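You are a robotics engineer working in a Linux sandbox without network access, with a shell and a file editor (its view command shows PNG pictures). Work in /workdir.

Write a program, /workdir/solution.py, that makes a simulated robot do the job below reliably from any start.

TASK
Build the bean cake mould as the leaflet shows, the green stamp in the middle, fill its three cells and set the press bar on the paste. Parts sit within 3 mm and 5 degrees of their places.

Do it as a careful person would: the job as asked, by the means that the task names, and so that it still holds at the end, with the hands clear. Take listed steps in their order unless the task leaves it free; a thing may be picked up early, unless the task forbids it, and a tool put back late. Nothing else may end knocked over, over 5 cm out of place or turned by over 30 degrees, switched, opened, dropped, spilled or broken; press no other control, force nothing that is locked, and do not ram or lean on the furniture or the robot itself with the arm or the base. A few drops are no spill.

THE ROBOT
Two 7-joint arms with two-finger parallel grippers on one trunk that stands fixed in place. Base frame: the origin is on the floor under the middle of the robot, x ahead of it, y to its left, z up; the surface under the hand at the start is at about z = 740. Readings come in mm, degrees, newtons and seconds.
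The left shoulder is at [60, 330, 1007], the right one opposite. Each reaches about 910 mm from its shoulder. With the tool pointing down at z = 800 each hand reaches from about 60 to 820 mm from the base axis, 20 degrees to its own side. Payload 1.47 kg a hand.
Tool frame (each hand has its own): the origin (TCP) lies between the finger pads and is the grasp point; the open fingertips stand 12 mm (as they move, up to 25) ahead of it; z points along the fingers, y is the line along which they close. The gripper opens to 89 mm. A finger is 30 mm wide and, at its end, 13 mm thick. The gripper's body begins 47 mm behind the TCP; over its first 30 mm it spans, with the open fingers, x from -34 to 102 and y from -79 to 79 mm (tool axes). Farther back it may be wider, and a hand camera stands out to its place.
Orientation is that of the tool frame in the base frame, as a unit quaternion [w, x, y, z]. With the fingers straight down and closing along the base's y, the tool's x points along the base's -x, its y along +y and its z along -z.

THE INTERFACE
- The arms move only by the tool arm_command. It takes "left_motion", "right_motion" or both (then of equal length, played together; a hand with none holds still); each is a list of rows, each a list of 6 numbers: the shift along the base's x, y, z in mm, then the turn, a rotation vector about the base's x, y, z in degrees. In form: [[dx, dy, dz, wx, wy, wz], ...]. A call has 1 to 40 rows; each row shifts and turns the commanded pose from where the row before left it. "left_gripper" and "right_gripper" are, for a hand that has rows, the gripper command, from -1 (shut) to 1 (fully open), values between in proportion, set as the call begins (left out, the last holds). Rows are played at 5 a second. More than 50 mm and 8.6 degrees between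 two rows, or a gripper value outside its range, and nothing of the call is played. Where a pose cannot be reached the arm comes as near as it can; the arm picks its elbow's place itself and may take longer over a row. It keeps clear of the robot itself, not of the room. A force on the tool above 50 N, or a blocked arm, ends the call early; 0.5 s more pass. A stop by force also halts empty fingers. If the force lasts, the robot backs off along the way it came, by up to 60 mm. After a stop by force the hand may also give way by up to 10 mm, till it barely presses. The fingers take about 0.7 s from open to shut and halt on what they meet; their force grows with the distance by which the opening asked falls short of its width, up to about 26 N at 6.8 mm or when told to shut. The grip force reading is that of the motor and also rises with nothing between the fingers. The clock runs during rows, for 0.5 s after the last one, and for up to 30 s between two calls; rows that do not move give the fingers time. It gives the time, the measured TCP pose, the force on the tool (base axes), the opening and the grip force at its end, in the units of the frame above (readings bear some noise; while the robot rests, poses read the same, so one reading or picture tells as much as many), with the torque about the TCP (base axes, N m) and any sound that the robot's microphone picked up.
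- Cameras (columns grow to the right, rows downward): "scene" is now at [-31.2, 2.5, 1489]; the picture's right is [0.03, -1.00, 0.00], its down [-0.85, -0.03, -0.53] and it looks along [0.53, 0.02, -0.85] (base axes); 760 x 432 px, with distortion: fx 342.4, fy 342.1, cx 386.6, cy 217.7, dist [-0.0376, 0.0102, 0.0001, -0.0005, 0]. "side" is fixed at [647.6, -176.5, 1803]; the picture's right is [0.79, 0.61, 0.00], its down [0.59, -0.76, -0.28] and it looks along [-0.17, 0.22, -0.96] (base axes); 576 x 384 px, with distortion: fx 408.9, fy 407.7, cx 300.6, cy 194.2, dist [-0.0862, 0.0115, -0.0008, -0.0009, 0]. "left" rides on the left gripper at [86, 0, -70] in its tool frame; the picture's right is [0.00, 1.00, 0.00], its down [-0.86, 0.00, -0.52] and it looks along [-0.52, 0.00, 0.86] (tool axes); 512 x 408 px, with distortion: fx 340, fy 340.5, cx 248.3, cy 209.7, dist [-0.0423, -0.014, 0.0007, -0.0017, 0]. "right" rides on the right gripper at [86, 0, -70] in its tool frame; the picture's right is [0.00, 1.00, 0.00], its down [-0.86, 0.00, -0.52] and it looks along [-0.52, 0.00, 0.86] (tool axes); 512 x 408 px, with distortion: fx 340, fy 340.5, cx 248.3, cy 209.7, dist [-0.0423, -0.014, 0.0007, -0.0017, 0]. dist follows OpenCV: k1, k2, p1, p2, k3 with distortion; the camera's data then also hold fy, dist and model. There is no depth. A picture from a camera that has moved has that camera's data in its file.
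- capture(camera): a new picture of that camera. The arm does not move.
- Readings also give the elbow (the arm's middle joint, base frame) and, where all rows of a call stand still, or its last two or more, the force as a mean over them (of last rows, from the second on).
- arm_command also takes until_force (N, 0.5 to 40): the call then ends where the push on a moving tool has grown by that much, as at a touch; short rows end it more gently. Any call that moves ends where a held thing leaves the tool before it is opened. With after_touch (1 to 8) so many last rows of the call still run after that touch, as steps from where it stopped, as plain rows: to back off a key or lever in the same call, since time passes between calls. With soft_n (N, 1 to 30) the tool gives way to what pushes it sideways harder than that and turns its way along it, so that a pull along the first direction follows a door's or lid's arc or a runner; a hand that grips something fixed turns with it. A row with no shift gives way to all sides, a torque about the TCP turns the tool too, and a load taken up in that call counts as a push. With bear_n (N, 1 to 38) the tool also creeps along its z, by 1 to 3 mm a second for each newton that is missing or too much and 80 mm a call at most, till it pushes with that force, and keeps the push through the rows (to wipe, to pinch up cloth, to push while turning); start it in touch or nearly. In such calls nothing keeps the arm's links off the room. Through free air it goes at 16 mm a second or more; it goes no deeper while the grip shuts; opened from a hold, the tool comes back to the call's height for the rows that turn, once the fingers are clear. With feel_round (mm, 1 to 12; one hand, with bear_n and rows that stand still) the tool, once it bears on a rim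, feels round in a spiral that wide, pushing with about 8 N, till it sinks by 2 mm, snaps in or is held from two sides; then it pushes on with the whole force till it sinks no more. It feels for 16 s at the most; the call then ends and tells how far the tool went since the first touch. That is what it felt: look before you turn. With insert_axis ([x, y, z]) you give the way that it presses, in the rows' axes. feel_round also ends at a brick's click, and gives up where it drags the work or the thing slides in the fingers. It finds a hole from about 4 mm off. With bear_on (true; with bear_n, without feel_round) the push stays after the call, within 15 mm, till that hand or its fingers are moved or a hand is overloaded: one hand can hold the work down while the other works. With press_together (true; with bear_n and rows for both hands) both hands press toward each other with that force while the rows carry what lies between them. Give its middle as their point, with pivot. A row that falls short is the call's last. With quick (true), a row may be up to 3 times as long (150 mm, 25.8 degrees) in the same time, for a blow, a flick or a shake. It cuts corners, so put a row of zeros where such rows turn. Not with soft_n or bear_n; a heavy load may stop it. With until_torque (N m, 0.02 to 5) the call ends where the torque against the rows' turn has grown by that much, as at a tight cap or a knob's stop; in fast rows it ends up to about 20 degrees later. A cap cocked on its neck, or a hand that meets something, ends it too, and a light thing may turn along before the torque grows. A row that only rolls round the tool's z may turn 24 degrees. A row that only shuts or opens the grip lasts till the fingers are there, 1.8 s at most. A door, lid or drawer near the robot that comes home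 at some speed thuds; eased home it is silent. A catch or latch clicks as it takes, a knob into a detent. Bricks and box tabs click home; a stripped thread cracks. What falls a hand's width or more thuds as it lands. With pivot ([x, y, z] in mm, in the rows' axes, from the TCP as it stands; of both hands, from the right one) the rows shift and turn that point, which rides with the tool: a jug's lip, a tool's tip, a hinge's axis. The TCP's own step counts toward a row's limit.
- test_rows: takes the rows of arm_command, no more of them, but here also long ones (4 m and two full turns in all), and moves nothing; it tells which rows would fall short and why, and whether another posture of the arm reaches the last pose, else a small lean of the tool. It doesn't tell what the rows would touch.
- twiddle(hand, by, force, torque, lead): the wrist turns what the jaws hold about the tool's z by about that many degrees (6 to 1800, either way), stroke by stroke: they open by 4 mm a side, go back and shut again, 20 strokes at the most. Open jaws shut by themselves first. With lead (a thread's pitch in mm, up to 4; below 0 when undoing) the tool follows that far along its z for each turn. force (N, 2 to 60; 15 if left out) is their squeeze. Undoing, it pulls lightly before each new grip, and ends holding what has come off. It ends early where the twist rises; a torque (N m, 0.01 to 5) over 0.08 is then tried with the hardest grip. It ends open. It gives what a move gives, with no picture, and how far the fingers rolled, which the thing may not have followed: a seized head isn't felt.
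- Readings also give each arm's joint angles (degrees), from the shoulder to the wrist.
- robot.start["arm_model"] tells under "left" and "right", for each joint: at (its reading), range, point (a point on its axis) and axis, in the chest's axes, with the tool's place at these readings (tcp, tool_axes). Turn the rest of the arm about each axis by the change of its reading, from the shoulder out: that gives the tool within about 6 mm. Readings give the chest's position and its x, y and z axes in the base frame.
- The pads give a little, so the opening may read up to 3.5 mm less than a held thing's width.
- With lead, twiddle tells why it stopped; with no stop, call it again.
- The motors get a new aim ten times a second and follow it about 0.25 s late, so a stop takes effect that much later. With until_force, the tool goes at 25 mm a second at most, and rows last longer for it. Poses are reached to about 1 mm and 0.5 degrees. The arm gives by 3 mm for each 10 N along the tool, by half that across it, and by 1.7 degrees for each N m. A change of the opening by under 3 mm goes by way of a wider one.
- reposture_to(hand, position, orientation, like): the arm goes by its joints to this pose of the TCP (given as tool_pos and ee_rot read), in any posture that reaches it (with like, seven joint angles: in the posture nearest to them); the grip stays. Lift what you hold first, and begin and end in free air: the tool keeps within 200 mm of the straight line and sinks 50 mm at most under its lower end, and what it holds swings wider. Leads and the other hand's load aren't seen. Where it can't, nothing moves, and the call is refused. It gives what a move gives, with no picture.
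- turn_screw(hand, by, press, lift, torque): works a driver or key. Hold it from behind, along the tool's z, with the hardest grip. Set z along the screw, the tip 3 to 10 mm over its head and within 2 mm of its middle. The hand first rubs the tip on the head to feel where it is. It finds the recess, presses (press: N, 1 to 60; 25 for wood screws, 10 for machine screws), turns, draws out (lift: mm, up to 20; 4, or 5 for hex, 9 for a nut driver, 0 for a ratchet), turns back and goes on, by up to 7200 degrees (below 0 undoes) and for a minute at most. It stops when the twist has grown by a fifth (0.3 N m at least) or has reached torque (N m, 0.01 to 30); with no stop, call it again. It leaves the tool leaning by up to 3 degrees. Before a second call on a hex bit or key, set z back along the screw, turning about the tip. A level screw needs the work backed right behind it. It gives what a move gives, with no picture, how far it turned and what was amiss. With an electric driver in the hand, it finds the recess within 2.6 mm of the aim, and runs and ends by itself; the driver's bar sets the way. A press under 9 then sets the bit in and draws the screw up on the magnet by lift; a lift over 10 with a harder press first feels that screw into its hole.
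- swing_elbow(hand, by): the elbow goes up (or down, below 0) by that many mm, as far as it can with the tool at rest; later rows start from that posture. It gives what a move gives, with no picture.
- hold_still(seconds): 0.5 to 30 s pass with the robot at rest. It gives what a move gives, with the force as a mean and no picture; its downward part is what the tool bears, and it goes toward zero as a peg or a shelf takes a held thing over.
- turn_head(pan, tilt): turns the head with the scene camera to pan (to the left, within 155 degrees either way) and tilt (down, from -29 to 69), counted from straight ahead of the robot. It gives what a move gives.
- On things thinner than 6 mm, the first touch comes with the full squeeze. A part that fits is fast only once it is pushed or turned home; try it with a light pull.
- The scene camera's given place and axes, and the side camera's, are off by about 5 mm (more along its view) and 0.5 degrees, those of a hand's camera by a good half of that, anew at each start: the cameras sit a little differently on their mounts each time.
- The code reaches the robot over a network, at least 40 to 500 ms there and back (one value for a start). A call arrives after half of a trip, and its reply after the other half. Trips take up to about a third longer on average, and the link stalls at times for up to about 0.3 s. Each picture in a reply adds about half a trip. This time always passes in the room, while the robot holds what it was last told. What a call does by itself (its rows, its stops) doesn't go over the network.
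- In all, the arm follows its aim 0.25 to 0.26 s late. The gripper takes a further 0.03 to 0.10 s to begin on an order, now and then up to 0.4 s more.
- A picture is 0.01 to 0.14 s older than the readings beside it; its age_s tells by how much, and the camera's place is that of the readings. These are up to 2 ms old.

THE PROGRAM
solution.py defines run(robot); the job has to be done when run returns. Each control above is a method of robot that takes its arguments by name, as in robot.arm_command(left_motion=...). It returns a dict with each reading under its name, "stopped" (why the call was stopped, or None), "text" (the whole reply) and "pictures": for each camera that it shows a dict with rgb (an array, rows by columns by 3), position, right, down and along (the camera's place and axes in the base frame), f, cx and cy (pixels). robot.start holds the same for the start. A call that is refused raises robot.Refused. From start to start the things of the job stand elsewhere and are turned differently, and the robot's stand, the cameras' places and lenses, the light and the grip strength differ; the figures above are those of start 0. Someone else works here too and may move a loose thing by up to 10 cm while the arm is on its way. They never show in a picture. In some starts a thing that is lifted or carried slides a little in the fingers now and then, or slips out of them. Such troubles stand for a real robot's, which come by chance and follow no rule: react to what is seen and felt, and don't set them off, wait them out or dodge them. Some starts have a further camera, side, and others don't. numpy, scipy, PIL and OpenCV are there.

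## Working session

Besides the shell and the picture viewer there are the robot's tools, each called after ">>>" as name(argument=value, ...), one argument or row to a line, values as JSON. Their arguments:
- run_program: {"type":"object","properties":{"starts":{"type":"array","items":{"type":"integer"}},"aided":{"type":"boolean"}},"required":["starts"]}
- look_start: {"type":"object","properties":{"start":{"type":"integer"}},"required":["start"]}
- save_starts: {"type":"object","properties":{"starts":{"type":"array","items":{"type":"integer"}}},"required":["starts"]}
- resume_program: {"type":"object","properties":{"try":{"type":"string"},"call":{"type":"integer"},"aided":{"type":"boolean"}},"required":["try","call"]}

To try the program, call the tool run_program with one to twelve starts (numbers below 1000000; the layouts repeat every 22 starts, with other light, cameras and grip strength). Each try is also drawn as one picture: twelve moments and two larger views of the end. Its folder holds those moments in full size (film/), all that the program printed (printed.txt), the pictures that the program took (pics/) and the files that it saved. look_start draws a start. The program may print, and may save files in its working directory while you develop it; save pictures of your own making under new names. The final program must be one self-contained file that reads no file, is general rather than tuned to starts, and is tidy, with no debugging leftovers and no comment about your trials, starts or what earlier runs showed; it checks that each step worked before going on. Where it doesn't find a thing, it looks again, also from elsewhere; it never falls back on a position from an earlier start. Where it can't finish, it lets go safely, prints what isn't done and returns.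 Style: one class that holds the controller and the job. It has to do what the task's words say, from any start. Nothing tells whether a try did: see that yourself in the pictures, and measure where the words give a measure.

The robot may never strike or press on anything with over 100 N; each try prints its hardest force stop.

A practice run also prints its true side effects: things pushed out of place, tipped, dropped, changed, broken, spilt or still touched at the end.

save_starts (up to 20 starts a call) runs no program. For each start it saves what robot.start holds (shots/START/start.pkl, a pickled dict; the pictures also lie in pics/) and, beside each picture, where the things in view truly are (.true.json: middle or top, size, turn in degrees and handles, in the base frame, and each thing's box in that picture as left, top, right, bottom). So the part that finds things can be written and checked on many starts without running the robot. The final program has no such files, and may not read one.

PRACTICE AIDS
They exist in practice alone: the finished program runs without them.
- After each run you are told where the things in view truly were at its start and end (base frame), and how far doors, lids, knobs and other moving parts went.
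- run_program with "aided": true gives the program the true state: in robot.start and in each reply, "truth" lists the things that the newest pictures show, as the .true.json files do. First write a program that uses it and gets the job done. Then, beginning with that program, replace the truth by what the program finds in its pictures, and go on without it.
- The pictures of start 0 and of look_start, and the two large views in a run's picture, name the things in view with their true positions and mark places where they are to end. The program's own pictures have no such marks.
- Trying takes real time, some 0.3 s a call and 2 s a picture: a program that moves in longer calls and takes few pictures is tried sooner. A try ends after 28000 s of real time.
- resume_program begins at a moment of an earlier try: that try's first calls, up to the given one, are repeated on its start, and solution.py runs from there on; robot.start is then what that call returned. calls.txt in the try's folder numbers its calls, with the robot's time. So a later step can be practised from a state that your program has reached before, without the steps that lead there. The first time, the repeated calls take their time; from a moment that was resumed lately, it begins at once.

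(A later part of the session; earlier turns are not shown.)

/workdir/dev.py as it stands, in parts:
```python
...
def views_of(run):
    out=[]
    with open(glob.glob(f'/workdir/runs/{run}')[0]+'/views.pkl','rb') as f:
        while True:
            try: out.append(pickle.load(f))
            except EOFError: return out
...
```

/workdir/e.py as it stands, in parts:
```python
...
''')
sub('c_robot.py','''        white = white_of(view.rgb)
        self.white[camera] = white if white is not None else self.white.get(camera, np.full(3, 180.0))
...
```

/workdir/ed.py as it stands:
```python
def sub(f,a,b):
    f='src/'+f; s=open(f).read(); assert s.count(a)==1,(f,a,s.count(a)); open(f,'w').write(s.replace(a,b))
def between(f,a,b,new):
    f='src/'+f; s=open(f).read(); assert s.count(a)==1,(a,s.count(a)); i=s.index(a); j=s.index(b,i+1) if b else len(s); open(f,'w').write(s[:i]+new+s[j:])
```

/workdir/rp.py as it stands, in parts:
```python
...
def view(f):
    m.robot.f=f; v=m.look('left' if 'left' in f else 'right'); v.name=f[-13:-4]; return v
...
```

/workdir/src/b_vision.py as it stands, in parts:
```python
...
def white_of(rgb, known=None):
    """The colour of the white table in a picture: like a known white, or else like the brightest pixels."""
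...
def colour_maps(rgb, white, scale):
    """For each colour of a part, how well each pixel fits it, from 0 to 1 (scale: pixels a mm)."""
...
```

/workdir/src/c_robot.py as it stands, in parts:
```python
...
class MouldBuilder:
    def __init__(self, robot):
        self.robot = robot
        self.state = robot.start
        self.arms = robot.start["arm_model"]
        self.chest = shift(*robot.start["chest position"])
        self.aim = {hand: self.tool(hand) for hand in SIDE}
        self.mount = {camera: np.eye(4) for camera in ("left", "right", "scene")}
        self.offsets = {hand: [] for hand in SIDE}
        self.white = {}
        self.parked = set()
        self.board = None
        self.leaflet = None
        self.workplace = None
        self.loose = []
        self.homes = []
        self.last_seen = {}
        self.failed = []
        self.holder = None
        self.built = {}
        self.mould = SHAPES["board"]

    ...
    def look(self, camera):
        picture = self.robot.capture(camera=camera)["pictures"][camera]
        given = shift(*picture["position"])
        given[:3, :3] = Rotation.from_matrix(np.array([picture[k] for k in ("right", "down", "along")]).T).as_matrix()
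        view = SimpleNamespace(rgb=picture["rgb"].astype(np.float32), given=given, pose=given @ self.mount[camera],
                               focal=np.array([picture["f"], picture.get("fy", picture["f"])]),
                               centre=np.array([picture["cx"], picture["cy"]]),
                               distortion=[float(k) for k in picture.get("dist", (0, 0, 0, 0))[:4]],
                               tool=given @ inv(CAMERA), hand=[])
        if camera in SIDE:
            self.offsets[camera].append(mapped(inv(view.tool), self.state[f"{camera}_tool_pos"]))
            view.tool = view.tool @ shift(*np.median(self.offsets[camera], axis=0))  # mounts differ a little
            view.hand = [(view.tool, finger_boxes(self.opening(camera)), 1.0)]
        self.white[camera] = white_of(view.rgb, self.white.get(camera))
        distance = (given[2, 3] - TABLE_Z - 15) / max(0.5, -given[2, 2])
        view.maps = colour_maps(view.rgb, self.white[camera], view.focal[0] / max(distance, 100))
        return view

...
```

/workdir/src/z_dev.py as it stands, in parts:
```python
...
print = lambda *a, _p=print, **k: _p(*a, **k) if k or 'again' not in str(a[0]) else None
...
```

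```bash
cd /workdir; cat t41.py; echo ------; cat t38.py; echo -----; cat dev.py; echo ----; cat src/z_dev.py
```

```text
from dev import *
import os
out=[]
for d in sorted(glob.glob('runs/03[067]_start*')+glob.glob('runs/027_start*')):
    V=views_of(d[5:])
    for cam in ('scene','left','right'):
        vs=[v for v in V if v.camera==cam]
        if not vs: continue
        w=None; N=[]
        for v in vs:
            w=white_of(cv2.imdecode(v.rgb,1).astype(np.float32),w); N.append(w)
        N=np.array(N); O=np.array([v.white for v in vs]); C=N/N.max(1,keepdims=True); D=O/O.max(1,keepdims=True)
        r=N.mean(1)/O.mean(1)
        out.append((d[5:],cam,np.abs(C-np.median(C,0)).max(),np.abs(D-np.median(D,0)).max(),np.abs(np.median(C,0)-np.median(D,0)).max(),r.min(),r.max(),np.median(r),(np.abs(r-1)>0.05).mean()))
A=np.array([o[2:] for o in out]); print(np.percentile(A,[0,10,50,90,100],axis=0))
for o in sorted(out,key=lambda o:-o[2])[:4]: print(o)
------
from dev import *
V=views_of('037_start1039'); ims=[]
for v in V[:4]:
    v=opened(v); print(v.camera,v.white)
    f=colour_fields([v],'wood'); sh=SHAPES['board']
    P=table_poses([v],f,sh,box((200,850),450,(TABLE_Z,TABLE_Z)),10)
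    print(len(P), outline_scores([v],f,sh,P).max() if len(P) else None, outline_scores([v],f,sh,pose((466,-20,740),(0,0,87))[None]))
    ims.append(np.clip(v.rgb,0,255).astype(np.uint8)[:,:,::-1].copy()); ims.append(cv2.cvtColor((np.clip(v.maps['wood'],0,1)*255).astype(np.uint8),cv2.COLOR_GRAY2BGR))
mont('pics/m.png',ims[:4],2)
-----
import pickle,glob,sys,time,numpy as np,cv2
np.set_printoptions(precision=2,suppress=True,linewidth=200)
exec(''.join(open('/workdir/src/'+f).read() for f in ('a_geom.py','b_vision.py','path.py')),globals())
from mont import mont
import load
NAMES={'paste tray':'tray','mould board':'board','mould rail':'rail','cross slat':'slat','flower stamp':'red stamp','ring stamp':'green stamp','lattice stamp':'black stamp','bean paste block':'paste','press bar':'press bar'}
LEAFLET_BOXES=LEAFLET.boxes
def remap(v,white=None):
    v.rgb=v.rgb.astype(np.float32)
    w=white_of(v.rgb,None if white is None or (white==180).all() else white)
    d=(v.given[2,3]-TABLE_Z-15)/max(0.5,-v.given[2,2])
    v.maps=colour_maps(v.rgb,w,v.focal[0]/max(d,100)); v.white=w
    return v
def survey(s):
    d=glob.glob(f'/workdir/runs/00[678]_start{s}')[0]
    views,T,b=pickle.load(open(d+'/views.pkl','rb'))
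    views={k:remap(v,np.full(3,180.)) for k,v in views.items() if v is not None}
    TT={}
    for t in T+load.truth(s): TT[t['name'],tuple(np.round(t['centre'],0))]=t
    return views,list(TT.values()),b
def tpose(t):
    c=np.array(t['centre'],float); c[2]-=t['size'][2]/2
    return pose(c,(0,0,t['yaw']))
def draw(v,items,scale=1,crop=None):
    im=cv2.resize(np.clip(v.rgb,0,255).astype(np.uint8)[:,:,::-1],None,fx=scale,fy=scale,interpolation=cv2.INTER_CUBIC)
    allp=[]
    for shape,w,*rest in items:
        if isinstance(shape,str): shape=SHAPES[shape]
        p,*_=visible_edges(v,shape,w,v.hand+(rest[0] if rest else []))
        if not len(p): continue
        px=(project(v,mapped(inv(v.pose)@w,p))[0]+0.5)*scale-0.5
        allp.append(px)
        for q in px: cv2.circle(im,tuple(np.round(q).astype(int)),0 if scale<3 else 1,(0,255,0) if shape.colour!='green' else (0,0,255),-1)
    if crop and allp:
        p=allp[0]; lo=np.maximum(p.min(0)-crop,0).astype(int); hi=(p.max(0)+crop).astype(int)
        im=im[lo[1]:hi[1],lo[0]:hi[0]]
    return im[::-1,::-1].copy()
def views_of(run):
    out=[]
    with open(glob.glob(f'/workdir/runs/{run}')[0]+'/views.pkl','rb') as f:
        while True:
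            try: out.append(pickle.load(f))
            except EOFError: return out
def opened(v):
    if v.rgb.ndim!=3:
        v.rgb=cv2.imdecode(v.rgb,1); remap(v,v.white)
    return v
def mould_of(v):
    return joined_shape(SHAPES['board'],[(SHAPES[SEATS[i].kind],w) for i,w in v.built.items()])
def refit(make,p0,groups,free=None,iters=4,prior=None):
    """groups: list of [views(or (view,solids) pairs), pose, spread]; Gauss-Newton on shape parameters and poses."""
    p=np.array(p0,float); n=len(p)
    for it in range(iters):
        sh=make(*p); H=np.zeros((n,n)); g=np.zeros(n); ss=[]
        alt=[make(*(p+0.02*np.eye(n)[i])) for i in range(n)]
        for G in groups:
            vs,w,spread,solids=G
            w,sup=fit_edges(vs,sh,w,w,spread,solids,reaches=(1.5,0.8,0.5)); G[1]=w
            A=[];B=[];y=[];W=[]
            for v in vs:
                rows=edge_equations(v,sh,w,w,list(solids),0.8)
                if not len(rows): continue
                pts=visible_edges(v,sh,w,v.hand+list(solids))[0]
                D=[]
                for a in alt:
                    q=visible_edges(v,a,w,v.hand+list(solids))[0]
                    d=q[None]-pts[:,None]; j=norm(d,axis=2).argmin(1); d=d[np.arange(len(pts)),j]
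                    d[norm(d,axis=1)>0.1]=0
                    D.append((rows[:,:3]*d).sum(1)/0.02)
                A.append(rows[:,:6]);B.append(np.array(D).T);y.append(rows[:,6]);W.append(rows[:,7]*np.clip((rows[:,8]-3)/20,0,1)/(1+(rows[:,6]/0.6)**2))
            A,B,y,W=map(np.concatenate,(A,B,y,W))
            AA=A.T*W@A+np.diag(0.25/np.square(spread)); AB=A.T*W@B
            H+=B.T*W@B-AB.T@np.linalg.solve(AA,AB); g+=B.T*W@y-AB.T@np.linalg.solve(AA,A.T*W@y)
            ss.append((sup,np.sqrt(np.average(y**2,weights=W))))
        p=p+np.linalg.solve(H+0.5*np.eye(n),g)
    return p,np.sqrt(np.diag(inv(H+1e-6*np.eye(n))))*0.3,np.array(ss)
----


# ---- development hooks (not part of the final program)
import pickle, time, traceback
np.set_printoptions(precision=1, suppress=True, linewidth=220)
LOG = open('log.txt', 'w')
BRIEF = open('brief.txt', 'w')
def log(*a):
    print(*a, file=LOG, flush=True)
def brief(*a, end='\n'):
    print(*a, file=BRIEF, flush=True, end=end)
def r(x, n=1):
    return ' '.join(f'{v:.{n}f}' for v in np.ravel(x))
CALLS = [0]
DROP, DROP_ROWS, DROP_TILT, DROP_RISE, SEED = {}, (4, 26), False, 0, 0
TRUTH = {}
class Spy:
    def __init__(self, robot):
        self._r = robot; self.start = robot.start; self.Refused = robot.Refused
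    def __getattr__(self, name):
        f = getattr(self._r, name)
        def g(**k):
            CALLS[0] += 1
            try:
                out = f(**k)
            except self.Refused as e:
                log(f'  #{CALLS[0]} {name} REFUSED', str(e)[:150]); raise
            if name == 'test_rows':
                if 'short' in out['text']: log(f'  #{CALLS[0]} test_rows', out['text'][:200])
            elif name != 'capture':
                t = out['text']
                if out.get('stopped') and 'as much as was asked' not in t or 'out of reach' in t or 'sound' in t.lower() or 'heard' in t:
                    log(f'  #{CALLS[0]} {name}:', ' | '.join(l for l in t.split('\n') if not l.startswith(('left_', 'right_', 'chest', 'head', 'time', 'left joints allow', 'right joints allow')))[:330])
            if out.get('truth') is not None: TRUTH['last'] = out['truth']
            return out
        return g
_fit = fit_edges
FITS = []
def fit_edges(views, shape, guess, *a, **k):
    out = _fit(views, shape, guess, *a, **k)
    FITS.append((shape, out[1]))
    return out
class Dev(MouldBuilder):
    nview = 0
    def look(self, camera):
        v = super().look(camera)
        c = copy(v); c.maps = None; c.rgb = cv2.imencode('.png', v.rgb.astype(np.uint8))[1]; c.white = self.white[camera]
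        c.camera = camera; c.call = CALLS[0]; c.board = self.board; c.built = dict(self.built); c.loose = [(p.kind, p.pose) for p in self.loose]
        c.leaflet = self.leaflet; c.truth = TRUTH.get('last'); c.caller = traceback.extract_stack()[-2].name
        j = getattr(self, 'job', None)
        j = self.holder or j
        c.job = j and dict(kind=j.part.kind, held=j.held.copy(), seat=j.seat, pose=j.part.pose, sink=j.sink, hold=j.grip.hold, take=j.grip.take)
        if c.caller == 'measure_held' and traceback.extract_stack()[-4].name == 'measure': c.caller = 'measure'
        if c.caller == 'grasp': c.caller = 'take'
        c.aim = self.aim.get(camera); c.opening = self.opening(camera) if camera in SIDE else 0
        with open('views.pkl', 'ab') as f: pickle.dump(c, f)
        self.nview += 1; self.lastview = v; self.lastview_caller = c.caller
        return v
    def tag(self): return f'#{CALLS[0]} v{self.nview - 1}'
    def survey(self):
        super().survey()
        log('survey', self.tag(), 'board', r(twist_of(self.board)), 'missing', [k for k in GRIPS if self.missing(k)], 'leaflet', self.leaflet is not None and r(twist_of(self.leaflet), 0))
    def search(self, kind):
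        for _ in super().search(kind):
            log(' SEARCH', self.tag(), kind, [r(twist_of(p.pose), 0) for p in self.loose if p.kind == kind]); yield
    def plan_rescue(self, part, seat):
        t = time.process_time(); job = super().plan_rescue(part, seat)
        log(' RESCUE', 'none' if job is None else 'handover' if job.helper else 'putdown', f'{time.process_time() - t:.0f}s')
        return job
    def drag(self, job):
        self.job = job; t = job.part.pose @ job.grip.take
        log(f'DRAG {job.part.kind} {self.tag()} at', r(middle_of(job.part), 0), 'by', r(job.drag[:2], 0), 'lean', r(180 - tilt_of(t), 0))
        super().drag(job)
    def take(self, job):
        self.job = job; g = job.grip
        t = job.part.pose @ g.take
        log(f'TAKE {job.part.kind} {job.hand} {self.tag()} t={self.state["time_s"]:.0f} at', r(twist_of(job.part.pose)[[0, 1, 2, 5]], 0), 'cost', r(job.cost), 'tilt', r(180 - tilt_of(g.hold), 0), 'cant', g.cant, 'cam', r(yaw_of(t), 0), 'tool tilt', r(180 - tilt_of(t), 0))
        super().take(job)
        log('  took True', self.tag(), 'open', self.opening(job.hand), 'held', r(twist_of(job.held @ g.hold)))
        self.countdown = None
        n = len(self.built)
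        if n not in self.dropped and self.rng.random() < DROP.get(job.part.kind.split()[-1], 0):
            self.countdown = int(self.rng.integers(*DROP_ROWS))
        self.dropped.add(n)
    countdown = None
    def play(self, hand, path, opening=None, **guards):
        if self.countdown is None or not self.holder or opening is not None: return super().play(hand, path, opening, **guards)
        if self.countdown >= len(path) and not guards:
            self.countdown -= len(path); return super().play(hand, path, opening, **guards)
        n, self.countdown = self.countdown, None
        if not guards: super().play(hand, path[:n])
        if DROP_TILT:
            for k in range(8):
                t = shift(z=DROP_RISE) @ self.aim[hand] @ (spin(y=self.rng.uniform(40, 100) * self.rng.choice([-1, 1])) if self.holder.grip.width > 20 else spin(x=self.rng.uniform(15, 40) * self.rng.choice([-1, 1])))
                if self.posture(hand, t) is not None and self.clearance(hand_shape(60), t) > 10:
                    self.nudge(hand, z=DROP_RISE); self.move(hand, t); break
        w = self.holder.grip.width
        log('  DROP', r((self.tool(hand) @ self.holder.held)[2, 3] - 740, 0))
        self.set_opening(hand, w + 25); self.set_opening(hand, w - 9)
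        return False
    def hand_over(self, job):
        super().hand_over(job); self.job = job
        log('  HANDED', self.tag(), job.hand, 'open', self.opening(job.hand), 'held', r(twist_of(job.held @ job.grip.hold)))
    def measure_held(self, job):
        FITS.clear(); v = super().measure_held(job)
        if traceback.extract_stack()[-2].name != 'measure': log('  inhand', self.tag(), r(twist_of(job.held @ job.grip.hold)), f'sup {max(f[1] for f in FITS):.2f}')
        return v
    def refind(self, part, views, span):
        before = part.pose; FITS.clear()
        ok = super().refind(part, views, span)
        log('  refind' if len(views) == 1 else '  recheck', ok, r(twist_of(inv(before) @ part.pose)[[0, 1, 2, 5]]), 'sup', r(max([f[1] for f in FITS], default=0), 2))
        return ok
    def measure(self, job):
        FITS.clear(); b = self.board
        try: super().measure(job)
        finally:
          if FITS:
            sh = SHAPES[job.part.kind]
            log('  meas', self.tag(), 'off', r(twist_of(inv(self.board @ job.seat) @ self.lastview.tool @ job.held)), '| held', r(twist_of(job.held @ job.grip.hold)),
                f'sup {max(f[1] for f in FITS if f[0] is sh):.2f}x{sum(f[0] is sh for f in FITS)}', '| board', r(twist_of(inv(b) @ self.board)[[0, 1, 2, 5]]), f'{FITS[-1][1]:.2f}',
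                '| land', r(twist_of(inv(self.aim[job.hand]) @ self.lastview.tool)[[0, 1, 2, 5]]), 'F', r(self.state[job.hand + '_wrist_force'], 0))
    def centre(self, job):
        n = CALLS[0]; super().centre(job); log('  centred', CALLS[0] - n, r(self.seat_error(job)))
    def accept(self, index):
        was = index in self.built
        ok = super().accept(index)
        seat = SEATS[index]
        if ok and not was: log('  SEATED', self.tag(), r((inv(seat.places[0]) @ self.built[index])[:2, 3]), 'sup', r(max([f[1] for f in FITS[-1:]], default=0), 2)); self.lastview_caller = ''
        elif not ok and self.lastview_caller == 'check_seat' and self.job.seat is not None: log('  NOT SEATED', self.tag(), r(twist_of(inv(self.board @ self.job.seat) @ self.job.part.pose)))
        return ok
    def inspect(self, index, views):
        at = self.built[index]; seat = SEATS[index]; self.record(index, None)
        w, s = fit_near(views, SHAPES[seat.kind], self.board @ at, self.solids(), 4, 6, np.maximum(RESTING, LEANING.get(seat.kind, 0))); self.record(index, at)
        super().inspect(index, views)
        place = min(seat.places, key=lambda p: norm(turn_of(inv(p) @ at)))
        log('  inspect' if index in self.built else '  UNSEATED', self.tag(), index, len(views), f'sup {s:.2f}', r(twist_of(inv(self.board @ place) @ w)))
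    def recover(self, job):
        import sys
        h = self.holder; self.countdown = None
        last = self.tool(h.hand) @ h.held if h else job.part.pose
        log(f'  SETBACK {sys.exc_info()[1]}', self.tag(), 'last', r(last[:3, 3] - (0, 0, 740), 0), 'board', r((inv(self.board) @ last)[:2, 3], 0))
        super().recover(job)
        self.found(job, last)
    def work(self, job):
        self.before = list(self.loose)
        super().work(job)
        if job.seat is None: self.found(job, job.part.pose)
    def found(self, job, last):
        mine = [q for q in self.loose if q is job.part or (q.kind == job.part.kind and not any(q is o for o in self.before))]
        p = mine[0].pose if mine else None; T = ''
        if TRUTH.get('last'):
            key = {'green': 'ring', 'red': 'flower', 'black': 'lattice', 'press': 'press'}.get(job.part.kind.split()[0], job.part.kind)
            c = [t for t in TRUTH['last'] if key in t['name'] and 'tray' not in t['name'] and not any(norm(mapped(q.pose, SHAPES[q.kind].middle) - t['centre']) < 12 for q in self.loose if not any(q is m for m in mine))
                 and not any(norm(mapped(self.board @ w, SHAPES[SEATS[i].kind].middle) - t['centre']) < 6 for i, w in self.built.items() if SEATS[i].kind == job.part.kind)]
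            if c:
                t = min(c, key=lambda t: norm(np.array(t['centre'])[:2] - last[:2, 3])); T = f"true {r(np.array(t['centre']) - (0, 0, 740), 0)} yaw {t['yaw']:.0f} tilt {t['tilt']}"
        log('  FOUND', self.tag(), 'none' if p is None else f"{r(mapped(p, SHAPES[job.part.kind].middle) - (0, 0, 740), 0)} yaw {yaw_of(p):.0f} tilt {tilt_of(p):.0f}", T)
    def run(self):
        self.rng = np.random.default_rng(int(abs(sum(self.state['left_tool_pos'] + self.state['right_tool_pos']) * 10)) + SEED); self.dropped = set()
        try:
            super().run()
        except Exception:
            log('CRASH', traceback.format_exc()[-700:]); raise
        v = self.look('scene')
        if len(self.built) < len(SEATS): log('UNFINISHED')
print = lambda *a, _p=print, **k: _p(*a, **k) if k or 'again' not in str(a[0]) else None
def run(robot):
    Dev(Spy(robot)).run()
```

```bash
cd /workdir; cat > t42.py <<'E'
from dev import *
out=[]
def variants(rgb,first):
    w=white_of(rgb,first)
    return w
for d in sorted(glob.glob('runs/03[067]_start*')+glob.glob('runs/027_start*')):
    V=views_of(d[5:])
    for cam in ('scene','left','right'):
        vs=[v for v in V if v.camera==cam]
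        if not vs: continue
        first=None; N=[]
        for v in vs:
            w=white_of(cv2.imdecode(v.rgb,1).astype(np.float32),first); N.append(w)
            if first is None: first=w
        N=np.array(N); O=np.array([v.white for v in vs]); C=N/N.max(1,keepdims=True); D=O/O.max(1,keepdims=True)
        r=N.mean(1)/O.mean(1)
        out.append((d[5:],cam,np.abs(C-np.median(C,0)).max(),np.abs(D-np.median(D,0)).max(),np.abs(C[0]-np.median(C,0)).max(),np.abs(np.median(C,0)-np.median(D,0)).max(),r.min(),r.max(),np.median(r),(np.abs(r-1)>0.05).mean(), N.mean(1).min()/N[0].mean(), N.mean(1).max()/N[0].mean()))
A=np.array([o[2:] for o in out]); np.set_printoptions(precision=3); print(np.percentile(A,[0,10,50,90,100],axis=0))
for o in sorted(out,key=lambda o:-o[2])[:4]: print(o)
E
time python3 t42.py
```

```text
[[0.    0.    0.    0.    0.804 0.99  0.956 0.    0.621 1.   ]
 [0.003 0.    0.001 0.    0.954 1.    0.998 0.    0.723 1.009]
 [0.028 0.035 0.003 0.003 0.992 1.015 1.    0.    0.817 1.094]
 [0.053 0.101 0.007 0.02  1.004 1.061 1.006 0.036 1.    1.25 ]
 [0.084 0.145 0.016 0.299 1.026 1.155 1.031 0.288 1.    1.352]]
('030_start1015', 'left', np.float32(0.08409715), np.float32(0.07870847), np.float32(0.0016789436), np.float32(0.0057517886), np.float32(0.98893803), np.float32(1.0087719), np.float32(1.0), np.float64(0.0), np.float32(0.76610976), np.float32(1.2911694))
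('037_start1044', 'right', np.float32(0.07633591), np.float32(0.050896466), np.float32(0.0015978217), np.float32(0.00058716536), np.float32(0.80382776), np.float32(1.0488998), np.float32(1.0), np.float64(0.033707865168539325), np.float32(0.7487805), np.float32(1.1365852))
('030_start1017', 'right', np.float32(0.07456142), np.float32(0.061614633), np.float32(0.005181372), np.float32(0.013146162), np.float32(0.954955), np.float32(1.0170279), np.float32(1.0), np.float64(0.0), np.float32(0.86608696), np.float32(1.1808695))
('037_start1037', 'left', np.float32(0.06542516), np.float32(0.08888888), np.float32(0.0015872717), np.float32(0.01921922), np.float32(0.9477756), np.float32(1.0501193), np.float32(1.0), np.float64(0.05263157894736842), np.float32(0.71572584), np.float32(1.1653227))
real	2m2.492s
user	1m24.425s
sys	0m32.965s
```

```bash
cd /workdir; cp -r src src_bak8; python3 - <<'E'
from ed import *
sub('c_robot.py','''        self.white[camera] = white_of(view.rgb, self.white.get(camera))
''','''        view.white = white_of(view.rgb, self.first_white.get(camera))
        self.first_white.setdefault(camera, view.white)
''')
sub('c_robot.py','colour_maps(view.rgb, self.white[camera],','colour_maps(view.rgb, view.white,')
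sub('c_robot.py','self.white = {}','self.first_white = {}')
sub('z_dev.py','; c.white = self.white[camera]','')
E
grep -n "SETBACK" -B14 runs/037_start1038/log.txt | cut -c1-200 | head -70
```

```text
78-  meas #241 v77 off 0.5 -0.8 17.9 0.1 -0.3 0.0 | held 2.8 -0.2 -2.7 0.0 -2.6 -0.3 sup 0.98x2 | board -0.0 -0.1 -0.0 -0.1 0.73 | land 0.3 1.5 0.1 0.1 F -0 0 -0
79-  #242 arm_command: the left tool went since the first touch: [-0.6, 0.4, -12.6] | stopped in row 5 (left hand): it sank and bears again, or is held from two sides; the commanded pose is now the me
80-  meas #244 v78 off -0.9 -0.3 5.1 0.4 0.8 0.1 | held 3.0 -0.2 -3.3 0.0 -2.8 -0.3 sup 0.98x2 | board -0.2 -0.1 -0.2 -0.1 0.94 | land 0.3 -0.4 0.5 0.0 F -0 0 -0
81-  meas #246 v79 off 0.2 1.3 33.5 0.2 0.7 -0.2 | held 3.5 -0.3 -3.0 0.0 -3.9 -0.2 sup 0.98x2 | board 0.0 0.2 0.3 0.0 0.87 | land 0.6 -0.6 -0.9 0.1 F 0 -0 -0
82-  meas #249 v80 off 0.6 -0.3 21.5 0.0 0.6 -0.3 | held 4.3 -0.3 -4.3 0.0 -4.8 -0.1 sup 0.98x2 | board 0.2 -0.0 -0.1 0.1 0.90 | land 0.9 -0.0 0.4 0.2 F 0 0 0
83-  meas #252 v81 off 1.6 0.4 21.0 -0.1 1.8 -0.7 | held 4.8 -0.3 -4.3 0.0 -5.9 -0.2 sup 0.98x2 | board 0.1 0.2 0.0 -0.0 0.73 | land 0.1 -0.3 0.0 -0.0 F 1 0 4
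84-  meas #254 v82 off 0.5 1.3 30.7 0.0 0.7 0.2 | held 5.0 -0.3 -4.0 0.0 -6.5 -0.3 sup 0.98x2 | board -0.3 0.0 -0.0 0.0 0.86 | land -0.8 -1.2 1.7 -0.1 F 0 -1 0
85-  meas #257 v83 off -0.5 0.3 22.8 0.2 0.3 0.2 | held 5.4 -0.3 -4.9 0.0 -6.5 -0.2 sup 0.98x2 | board 0.1 -0.1 -0.4 -0.1 0.90 | land -0.2 -1.0 -0.1 -0.1 F -1 -0 -0
86-  #258 arm_command: the left tool went since the first touch: [-0.3, 0.8, -13.5] | stopped in row 5 (left hand): it sank and bears again, or is held from two sides; the commanded pose is now the me
87-  meas #260 v84 off -2.1 0.4 8.7 0.3 2.1 -0.2 | held 5.7 -0.3 -5.1 0.0 -7.1 -0.2 sup 0.98x2 | board 0.0 -0.1 0.1 0.0 0.92 | land 0.0 -0.3 0.1 0.0 F -0 0 0
88-  meas #262 v85 off 0.7 0.0 31.0 0.1 0.2 0.1 | held 5.4 -0.3 -3.5 0.0 -7.3 -0.2 sup 0.98x2 | board 0.1 0.1 0.1 0.0 0.85 | land 0.1 -0.6 0.4 -0.1 F -1 0 0
89-  meas #265 v86 off -1.3 0.1 21.7 0.1 -0.1 0.1 | held 5.5 -0.4 -4.5 0.0 -7.0 -0.2 sup 0.98x2 | board 0.0 0.0 -0.1 -0.0 0.89 | land -0.6 -0.3 0.0 -0.0 F -1 0 0
90-  #266 arm_command: the left tool went since the first touch: [0.1, 0.6, -12.8] | stopped in row 5 (left hand): it sank and bears again, or is held from two sides; the commanded pose is now the mea
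91-  meas #268 v87 off -2.0 0.7 8.9 0.5 0.7 0.1 | held 5.6 -0.4 -4.7 0.0 -7.0 -0.2 sup 0.98x2 | board -0.2 -0.3 -0.1 -0.0 0.90 | land 0.0 -0.3 -0.1 0.1 F -1 0 0
92:  SETBACK it does not go in #268 v87 last 542 -57 35 board -90 2
--
101-  took True #303 v97 open 9.9 held 0.3 0.0 0.5 -0.0 -0.0 -0.0
102-  meas #307 v98 off -0.9 -0.1 94.7 -0.4 0.0 0.5 | held 0.4 -0.2 -1.0 0.0 0.0 -0.5 sup 0.98x2 | board 0.2 0.4 0.2 -0.1 0.84 | land -0.1 -0.1 -2.0 -0.1 F -0 -0 0
103-  meas #309 v99 off -0.5 2.3 45.9 0.2 0.5 0.2 | held 0.7 -0.1 -1.2 0.0 -0.4 -0.5 sup 0.98x2 | board 0.1 -0.1 0.1 0.0 0.91 | land -0.8 -1.5 -1.4 -0.0 F 0 -0 0
104-  meas #311 v100 off -0.6 1.6 35.5 0.4 0.6 -0.3 | held 1.2 -0.1 -2.0 0.0 -1.0 -0.5 sup 0.98x2 | board -0.0 -0.2 -0.1 -0.0 0.91 | land -0.5 -1.8 -1.9 0.4 F 0 -0 -0
105-  meas #314 v101 off -0.4 -0.2 17.1 -0.0 1.2 -0.4 | held 2.2 -0.2 -3.7 0.0 -2.1 -0.4 sup 0.98x2 | board 0.1 -0.0 -0.2 0.0 0.91 | land -1.0 -0.8 0.0 0.2 F 0 0 1
106-  meas #317 v102 off -0.9 -0.9 2.8 0.3 1.7 0.1 | held 2.4 -0.3 -3.1 0.0 -3.1 -0.3 sup 0.98x2 | board -0.3 0.9 0.2 -0.2 0.92 | land 0.1 -0.2 0.2 0.0 F 4 4 3
107-  meas #319 v103 off -1.1 -3.6 30.7 -0.3 0.1 0.4 | held 2.1 -0.3 -2.3 0.0 -2.7 -0.4 sup 0.98x2 | board -0.1 0.3 0.1 -0.1 0.86 | land -3.1 2.7 -0.1 -0.3 F 1 0 1
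108-  meas #322 v104 off -1.1 -1.7 16.9 -0.2 1.6 -0.1 | held 2.8 -0.4 -3.2 0.0 -3.8 -0.3 sup 0.98x2 | board 0.3 -0.4 -0.0 -0.0 0.90 | land -2.0 2.9 -1.0 -0.0 F -1 1 0
109-  meas #324 v105 off -0.6 -0.7 33.1 -0.1 1.7 -0.1 | held 3.3 -0.4 -3.1 0.0 -4.9 -0.2 sup 0.98x2 | board -0.3 -0.1 -0.1 0.0 0.85 | land -2.0 3.0 -1.2 -0.0 F 0 -0 -0
110-  meas #327 v106 off -0.6 -1.0 18.2 -0.5 0.6 -0.1 | held 3.5 -0.3 -3.9 0.0 -4.8 -0.3 sup 0.98x2 | board 0.3 0.4 -0.1 0.0 0.83 | land -0.1 -0.3 0.1 -0.0 F -1 -0 0
111-  #328 arm_command: the left tool went since the first touch: [-0.9, 0.1, -10.5] | stopped in row 5 (left hand): it sank and bears again, or is held from two sides; the commanded pose is now the m
112-  meas #330 v107 off -1.7 -0.9 6.1 -0.1 1.5 -0.2 | held 3.7 -0.4 -4.4 0.0 -4.8 -0.3 sup 0.98x2 | board -0.2 -0.3 0.1 -0.0 0.86 | land 0.4 -0.4 0.0 0.0 F -0 0 0
113-  meas #332 v108 off 2.7 2.1 33.4 -0.4 0.3 0.0 | held 3.9 -0.3 -3.9 0.0 -5.6 -0.4 sup 0.98x2 | board -0.0 -0.3 0.4 -0.0 0.68 | land 1.0 0.3 -0.8 -0.1 F -1 -3 -0
114-  meas #335 v109 off 1.8 0.9 21.8 -0.2 0.8 -0.1 | held 4.5 -0.3 -4.5 0.0 -6.5 -0.3 sup 0.98x2 | board 0.1 0.7 -0.4 0.0 0.91 | land 0.7 -0.4 0.6 -0.2 F -1 -1 2
115:  SETBACK it does not go in #335 v109 last 544 -57 48 board -89 -2
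```

```bash
cd /workdir; grep -n "SETBACK" -B18 -A22 runs/037_start1040/log.txt | cut -c1-200 | head -60
```

```text
6-  took True #65 v17 open 47.3 held -0.5 0.0 -0.4 0.0 0.0 0.0
7-  meas #69 v18 off 0.6 0.5 41.3 0.1 -2.2 -0.3 | held 0.3 -0.4 -2.6 0.0 2.2 0.0 sup 0.96x2 | board 0.0 0.1 0.1 -0.0 0.94 | land -1.3 -0.2 -0.2 0.3 F 1 0 -0
8-  meas #71 v19 off 1.9 0.6 21.4 0.2 -1.0 -0.0 | held 1.3 -0.9 -3.8 0.0 3.0 0.1 sup 0.95x2 | board 0.0 -0.1 0.0 0.0 0.98 | land -1.2 0.3 -0.2 -0.1 F -0 1 0
9-  meas #73 v20 off 1.3 -0.1 8.4 -0.2 0.1 0.1 | held 1.2 -1.0 -3.6 0.1 2.9 -0.0 sup 0.97x2 | board 0.0 0.1 0.0 0.0 0.97 | land 0.1 0.2 -0.1 0.0 F -0 0 0
10-  meas #76 v21 off 1.3 0.2 7.9 -0.3 -0.0 0.3 | held 1.1 -1.0 -3.6 0.1 2.9 -0.1 sup 0.97x2 | board 0.0 -0.3 0.0 0.0 0.98 | land -0.1 0.2 -1.9 -0.2 F -1 -1 0
11-  #77 arm_command: the right tool went since the first touch: [-1.9, 0.3, -5.1] | stopped in row 5 (right hand): it sank and bears again, or is held from two sides; the commanded pose is now the me
12-  meas #79 v22 off 4.1 1.3 3.2 0.1 -2.6 0.1 | held 0.5 -0.9 -4.0 0.0 4.4 0.1 sup 0.96x2 | board -1.6 1.1 0.0 -0.1 0.82 | land -0.1 -0.0 0.0 0.1 F -1 -0 0
13-  meas #81 v23 off 0.5 0.3 8.7 -0.2 -0.0 0.1 | held 0.6 -1.0 -4.1 0.0 4.5 0.2 sup 0.97x2 | board 0.2 0.1 -0.1 -0.1 1.00 | land -0.0 -0.3 -0.5 -0.1 F 1 0 -0
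14-  meas #84 v24 off 0.9 0.8 7.7 -0.2 -0.2 0.0 | held 0.8 -1.1 -4.4 -0.0 4.7 0.2 sup 0.98x2 | board -0.2 -0.4 0.2 0.0 0.97 | land -0.0 -0.3 -1.6 -0.1 F -0 -1 1
15-  #85 arm_command: the right tool went since the first touch: [-1.4, 2.4, -4.2] | stopped in row 5 (right hand): it sank and bears again, or is held from two sides; the commanded pose is now the me
16-  meas #87 v25 off 4.0 1.2 3.5 0.1 -1.3 1.0 | held 0.3 -1.0 -4.3 -0.0 5.2 0.3 sup 0.98x2 | board -0.3 0.6 -0.3 -0.0 0.96 | land -0.1 -0.0 0.3 -0.1 F -0 -1 1
17-  meas #89 v26 off -0.3 -0.3 8.8 -0.2 -0.1 0.2 | held 0.5 -1.1 -4.6 -0.0 5.3 0.2 sup 0.93x2 | board 0.2 -0.1 0.2 -0.0 1.00 | land -0.4 0.5 -0.7 -0.1 F -1 0 0
18-  meas #92 v27 off 1.1 0.1 8.4 -0.2 -0.4 0.1 | held 0.5 -1.1 -4.7 -0.1 5.5 0.2 sup 0.94x2 | board -0.2 0.1 -0.2 0.0 0.98 | land 0.4 0.1 -2.1 -0.0 F -1 -1 0
19-  meas #95 v28 off -5.2 -4.4 9.3 -0.3 -0.1 -0.3 | held 0.8 -1.2 -5.1 -0.0 5.5 0.0 sup 0.93x2 | board 0.5 -0.0 0.1 0.0 0.98 | land 0.2 -0.0 -0.1 0.0 F 1 -0 4
20-  meas #97 v29 off -0.8 -1.3 9.2 -0.3 -0.3 0.2 | held 0.8 -1.2 -5.0 -0.0 5.5 -0.0 sup 0.93x2 | board -0.4 -0.0 0.0 0.0 0.98 | land -1.2 1.5 -1.1 -0.1 F 1 -0 5
21-  meas #100 v30 off -1.5 -0.0 7.4 -0.2 -0.5 -0.1 | held -0.4 -1.0 -4.4 -0.1 5.6 0.2 sup 0.99x2 | board 0.1 -0.2 -0.1 0.0 0.99 | land -1.1 1.1 -1.6 -0.1 F -1 1 1
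22-  #101 arm_command: the right tool went since the first touch: [-1.0, 4.5, -3.8] | stopped in row 5 (right hand): it sank and bears again, or is held from two sides; the commanded pose is now the m
23-  meas #103 v31 off 4.3 0.8 3.6 0.2 -0.9 -0.3 | held -0.0 -0.9 -4.9 -0.2 5.9 0.7 sup 0.94x2 | board -0.0 0.4 0.3 0.0 0.96 | land 0.0 -0.3 -0.2 0.0 F 0 -2 1
24:  SETBACK it does not go in #103 v31 last 588 98 25 board 4 0
25-  inhand #107 v32 -3.7 0.3 7.3 -0.1 7.8 0.3 sup 0.95
26-  recheck True -0.8 0.5 0.0 -0.1 sup 0.92
27-  recheck True 0.9 0.0 0.1 0.2 sup 0.90
28-  FOUND #121 v35 535 -112 9 yaw 59 tilt 0 true 534 -112 8 yaw -121 tilt 0
29-TAKE green stamp right #121 v35 t=251 at 535 -112 739 59 cost 10.0 tilt 0 cant 0 cam -31 tool tilt 0
30-  refind True -0.3 0.5 -0.0 -0.2 sup 0.99
31-  refind True 0.2 0.3 -0.0 0.1 sup 1.00
32-  refind True 0.0 0.2 -0.0 0.0 sup 0.98
33-  took True #129 v38 open 46.8 held -1.0 0.0 0.5 0.0 0.0 0.0
34-  meas #133 v39 off -0.3 -0.7 38.6 -0.2 0.2 0.1 | held -0.9 0.3 0.6 0.0 0.1 0.0 sup 0.96x2 | board -0.4 -0.0 -0.2 -0.0 1.00 | land 0.5 0.2 0.2 -0.1 F 0 -0 0
35-  meas #135 v40 off 0.5 -1.2 21.0 -0.4 0.1 0.0 | held 0.0 0.5 -0.1 0.0 0.3 -0.0 sup 0.93x2 | board 0.2 0.1 -0.2 0.0 0.97 | land 0.9 -0.2 -0.2 -0.1 F -0 0 -0
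36-  meas #137 v41 off 0.5 -0.0 8.0 -0.1 0.1 -0.0 | held 0.1 0.5 -0.1 0.0 0.3 0.1 sup 0.94x2 | board 0.1 -0.2 0.3 -0.0 0.82 | land 1.2 -0.4 -0.3 -0.0 F 1 -0 1
37-  meas #140 v42 off 0.3 -0.8 0.2 0.7 0.1 -0.1 | held 0.7 0.4 -0.7 -0.0 -0.5 0.2 sup 0.86x2 | board 0.3 -0.0 -0.1 -0.0 0.86 | land 1.5 -0.5 -2.5 -0.0 F -1 -1 3
38-  SEATED #143 v43 0.5 -0.3 sup 1.00
39-TAKE red stamp right #143 v43 t=283 at 779 -246 740 39 cost 5.5 tilt 6 cant 0 cam 39 tool tilt 6
40-  refind True 1.0 0.3 -0.0 -0.2 sup 0.93
41-  refind True -0.0 0.4 -0.0 0.1 sup 0.80
42-  refind True 0.1 -0.2 -0.0 -0.3 sup 0.96
43-  took True #152 v46 open 47.0 held 0.5 -0.0 1.1 0.0 -0.0 -0.0
44-  meas #156 v47 off 1.9 -0.7 39.4 -0.2 -4.0 -0.3 | held 1.0 0.4 0.5 -0.0 4.0 0.3 sup 0.91x2 | board 0.4 0.3 0.2 -0.0 0.88 | land -0.4 -0.2 0.2 0.0 F 1 -0 -0
45-  meas #158 v48 off -3.4 -1.0 15.8 -0.1 3.4 -0.1 | held -1.3 0.4 4.3 -0.0 0.8 0.3 sup 0.86x2 | board 0.0 0.2 -0.1 0.0 0.87 | land -0.2 0.4 0.4 0.1 F -0 -0 0
46-  meas #160 v49 off 0.3 0.2 7.8 -0.3 2.0 -0.2 | held 0.1 0.2 4.0 -0.1 -1.0 0.4 sup 0.95x2 | board 0.0 -0.1 -0.0 0.0 0.81 | land -0.2 -0.1 0.5 0.0 F 0 -1 -0
47-  meas #163 v50 off 0.3 -0.5 -0.1 -0.0 0.3 -0.3 | held 0.2 0.4 4.0 -0.1 -1.0 0.6 sup 0.95x2 | board -0.1 0.1 0.3 -0.0 0.88 | land 0.4 0.4 -3.1 0.2 F 0 -1 4
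48-  SEATED #166 v51 0.2 0.2 sup 0.73
49-TAKE black stamp right #166 v51 t=321 at 513 -208 740 74 cost 3.2 tilt 0 cant 0 cam 74 tool tilt 0
50-  refind True 0.5 -0.5 -0.0 -0.1 sup 1.00
51-  refind False 0.0 0.0 0.0 0.0 sup 0.00
52:  SETBACK it is no longer there #172 v53 last 514 -208 -0 board -282 129
53-  recheck False 0.0 0.0 0.0 0.0 sup 0.00
54-  FOUND #184 v56 555 -132 10 yaw 74 tilt 1 true 555 -132 8 yaw 74 tilt 0
55-  inspect #195 v59 0 3 sup 0.91 0.5 -0.1 0.0 0.0 -0.0 -0.1
56-  inspect #195 v59 1 3 sup 0.89 0.1 -0.0 0.0 -0.0 -0.0 -0.0
57-TAKE black stamp right #195 v59 t=385 at 555 -132 740 74 cost 5.7 tilt 0 cant 0 cam 74 tool tilt 1
58-  refind True 0.3 0.1 -0.1 -0.1 sup 0.87
59-  refind True -0.2 0.3 -0.1 -0.0 sup 0.76
60-  refind True -0.0 -0.1 -0.0 -0.1 sup 0.82
61-  took True #205 v62 open 46.9 held -0.4 0.0 -0.1 0.0 0.0 0.0
62-  meas #209 v63 off -1.4 0.0 82.9 0.1 -1.0 -0.1 | held -1.1 0.3 0.6 -0.1 1.1 0.3 sup 0.99x2 | board 1.1 -1.0 -0.3 -0.2 1.00 | land 0.0 0.5 -0.2 0.0 F 0 1 0
63-  meas #211 v64 off -0.2 -0.3 20.5 0.1 -0.4 -0.3 | held -1.4 0.3 0.7 -0.1 1.4 0.5 sup 0.99x2 | board -0.2 0.1 0.1 -0.0 0.99 | land -0.1 0.9 -0.7 0.2 F 0 0 -0
64-  meas #213 v65 off -0.3 0.1 8.5 0.1 0.3 -0.5 | held -1.8 0.2 1.1 -0.2 1.2 0.6 sup 0.99x2 | board 0.1 -0.2 -0.2 0.0 1.00 | land 0.3 1.1 -0.7 0.3 F 1 -0 -0
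65-  meas #216 v66 off -1.0 -0.7 2.4 0.1 0.4 0.0 | held -2.0 0.2 1.4 -0.2 1.0 0.6 sup 0.98x2 | board -0.0 0.1 -0.1 0.0 1.00 | land -0.4 1.4 0.0 0.0 F 0 -1 0
```

```bash
cd /workdir; cat show.py; head -7 runs/037_start1040/log.txt | cut -c1-200; python3 show.py 037_start1040 2 3 17 18 19 21 22 39
```

```text
# show.py RUN scale cols idx...   (overlay: held part at the job's estimate, mould)
from dev import *
V=views_of(sys.argv[1]); sc=float(sys.argv[2]); ims=[]
for a in sys.argv[4:]:
    raw=a.endswith('r'); v=opened(V[int(a.rstrip('r'))]); items=[]
    if not raw:
        if v.job and v.caller=='measure':
            w=v.tool@v.job['held']; items=[(v.job['kind'],w),(mould_of(v),v.board,[(w,SHAPES[v.job['kind']].boxes,1)])]
        else: items=[(k,p) for k,p in v.loose]+[(mould_of(v),v.board)]
    ims.append(draw(v,items,sc))
mont('pics/m.png',ims,int(sys.argv[3]))
survey #56 v14 board 590.5 95.5 740.0 -0.1 -0.0 100.7 missing [] leaflet 847 94 740 0 0 -1
TAKE green stamp right #56 v14 t=97 at 534 -113 740 59 cost 6.5 tilt 0 cant 0 cam 59 tool tilt 0
  refind True -0.3 0.4 -0.0 0.1 sup 0.95
  refind True 0.2 0.1 -0.0 -0.1 sup 0.83
  refind True -0.2 -0.1 -0.0 -0.2 sup 0.92
  took True #65 v17 open 47.3 held -0.5 0.0 -0.4 0.0 0.0 0.0
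  meas #69 v18 off 0.6 0.5 41.3 0.1 -2.2 -0.3 | held 0.3 -0.4 -2.6 0.0 2.2 0.0 sup 0.96x2 | board 0.0 0.1 0.1 -0.0 0.94 | land -1.3 -0.2 -0.2 0.3 F 1 0 -0
```

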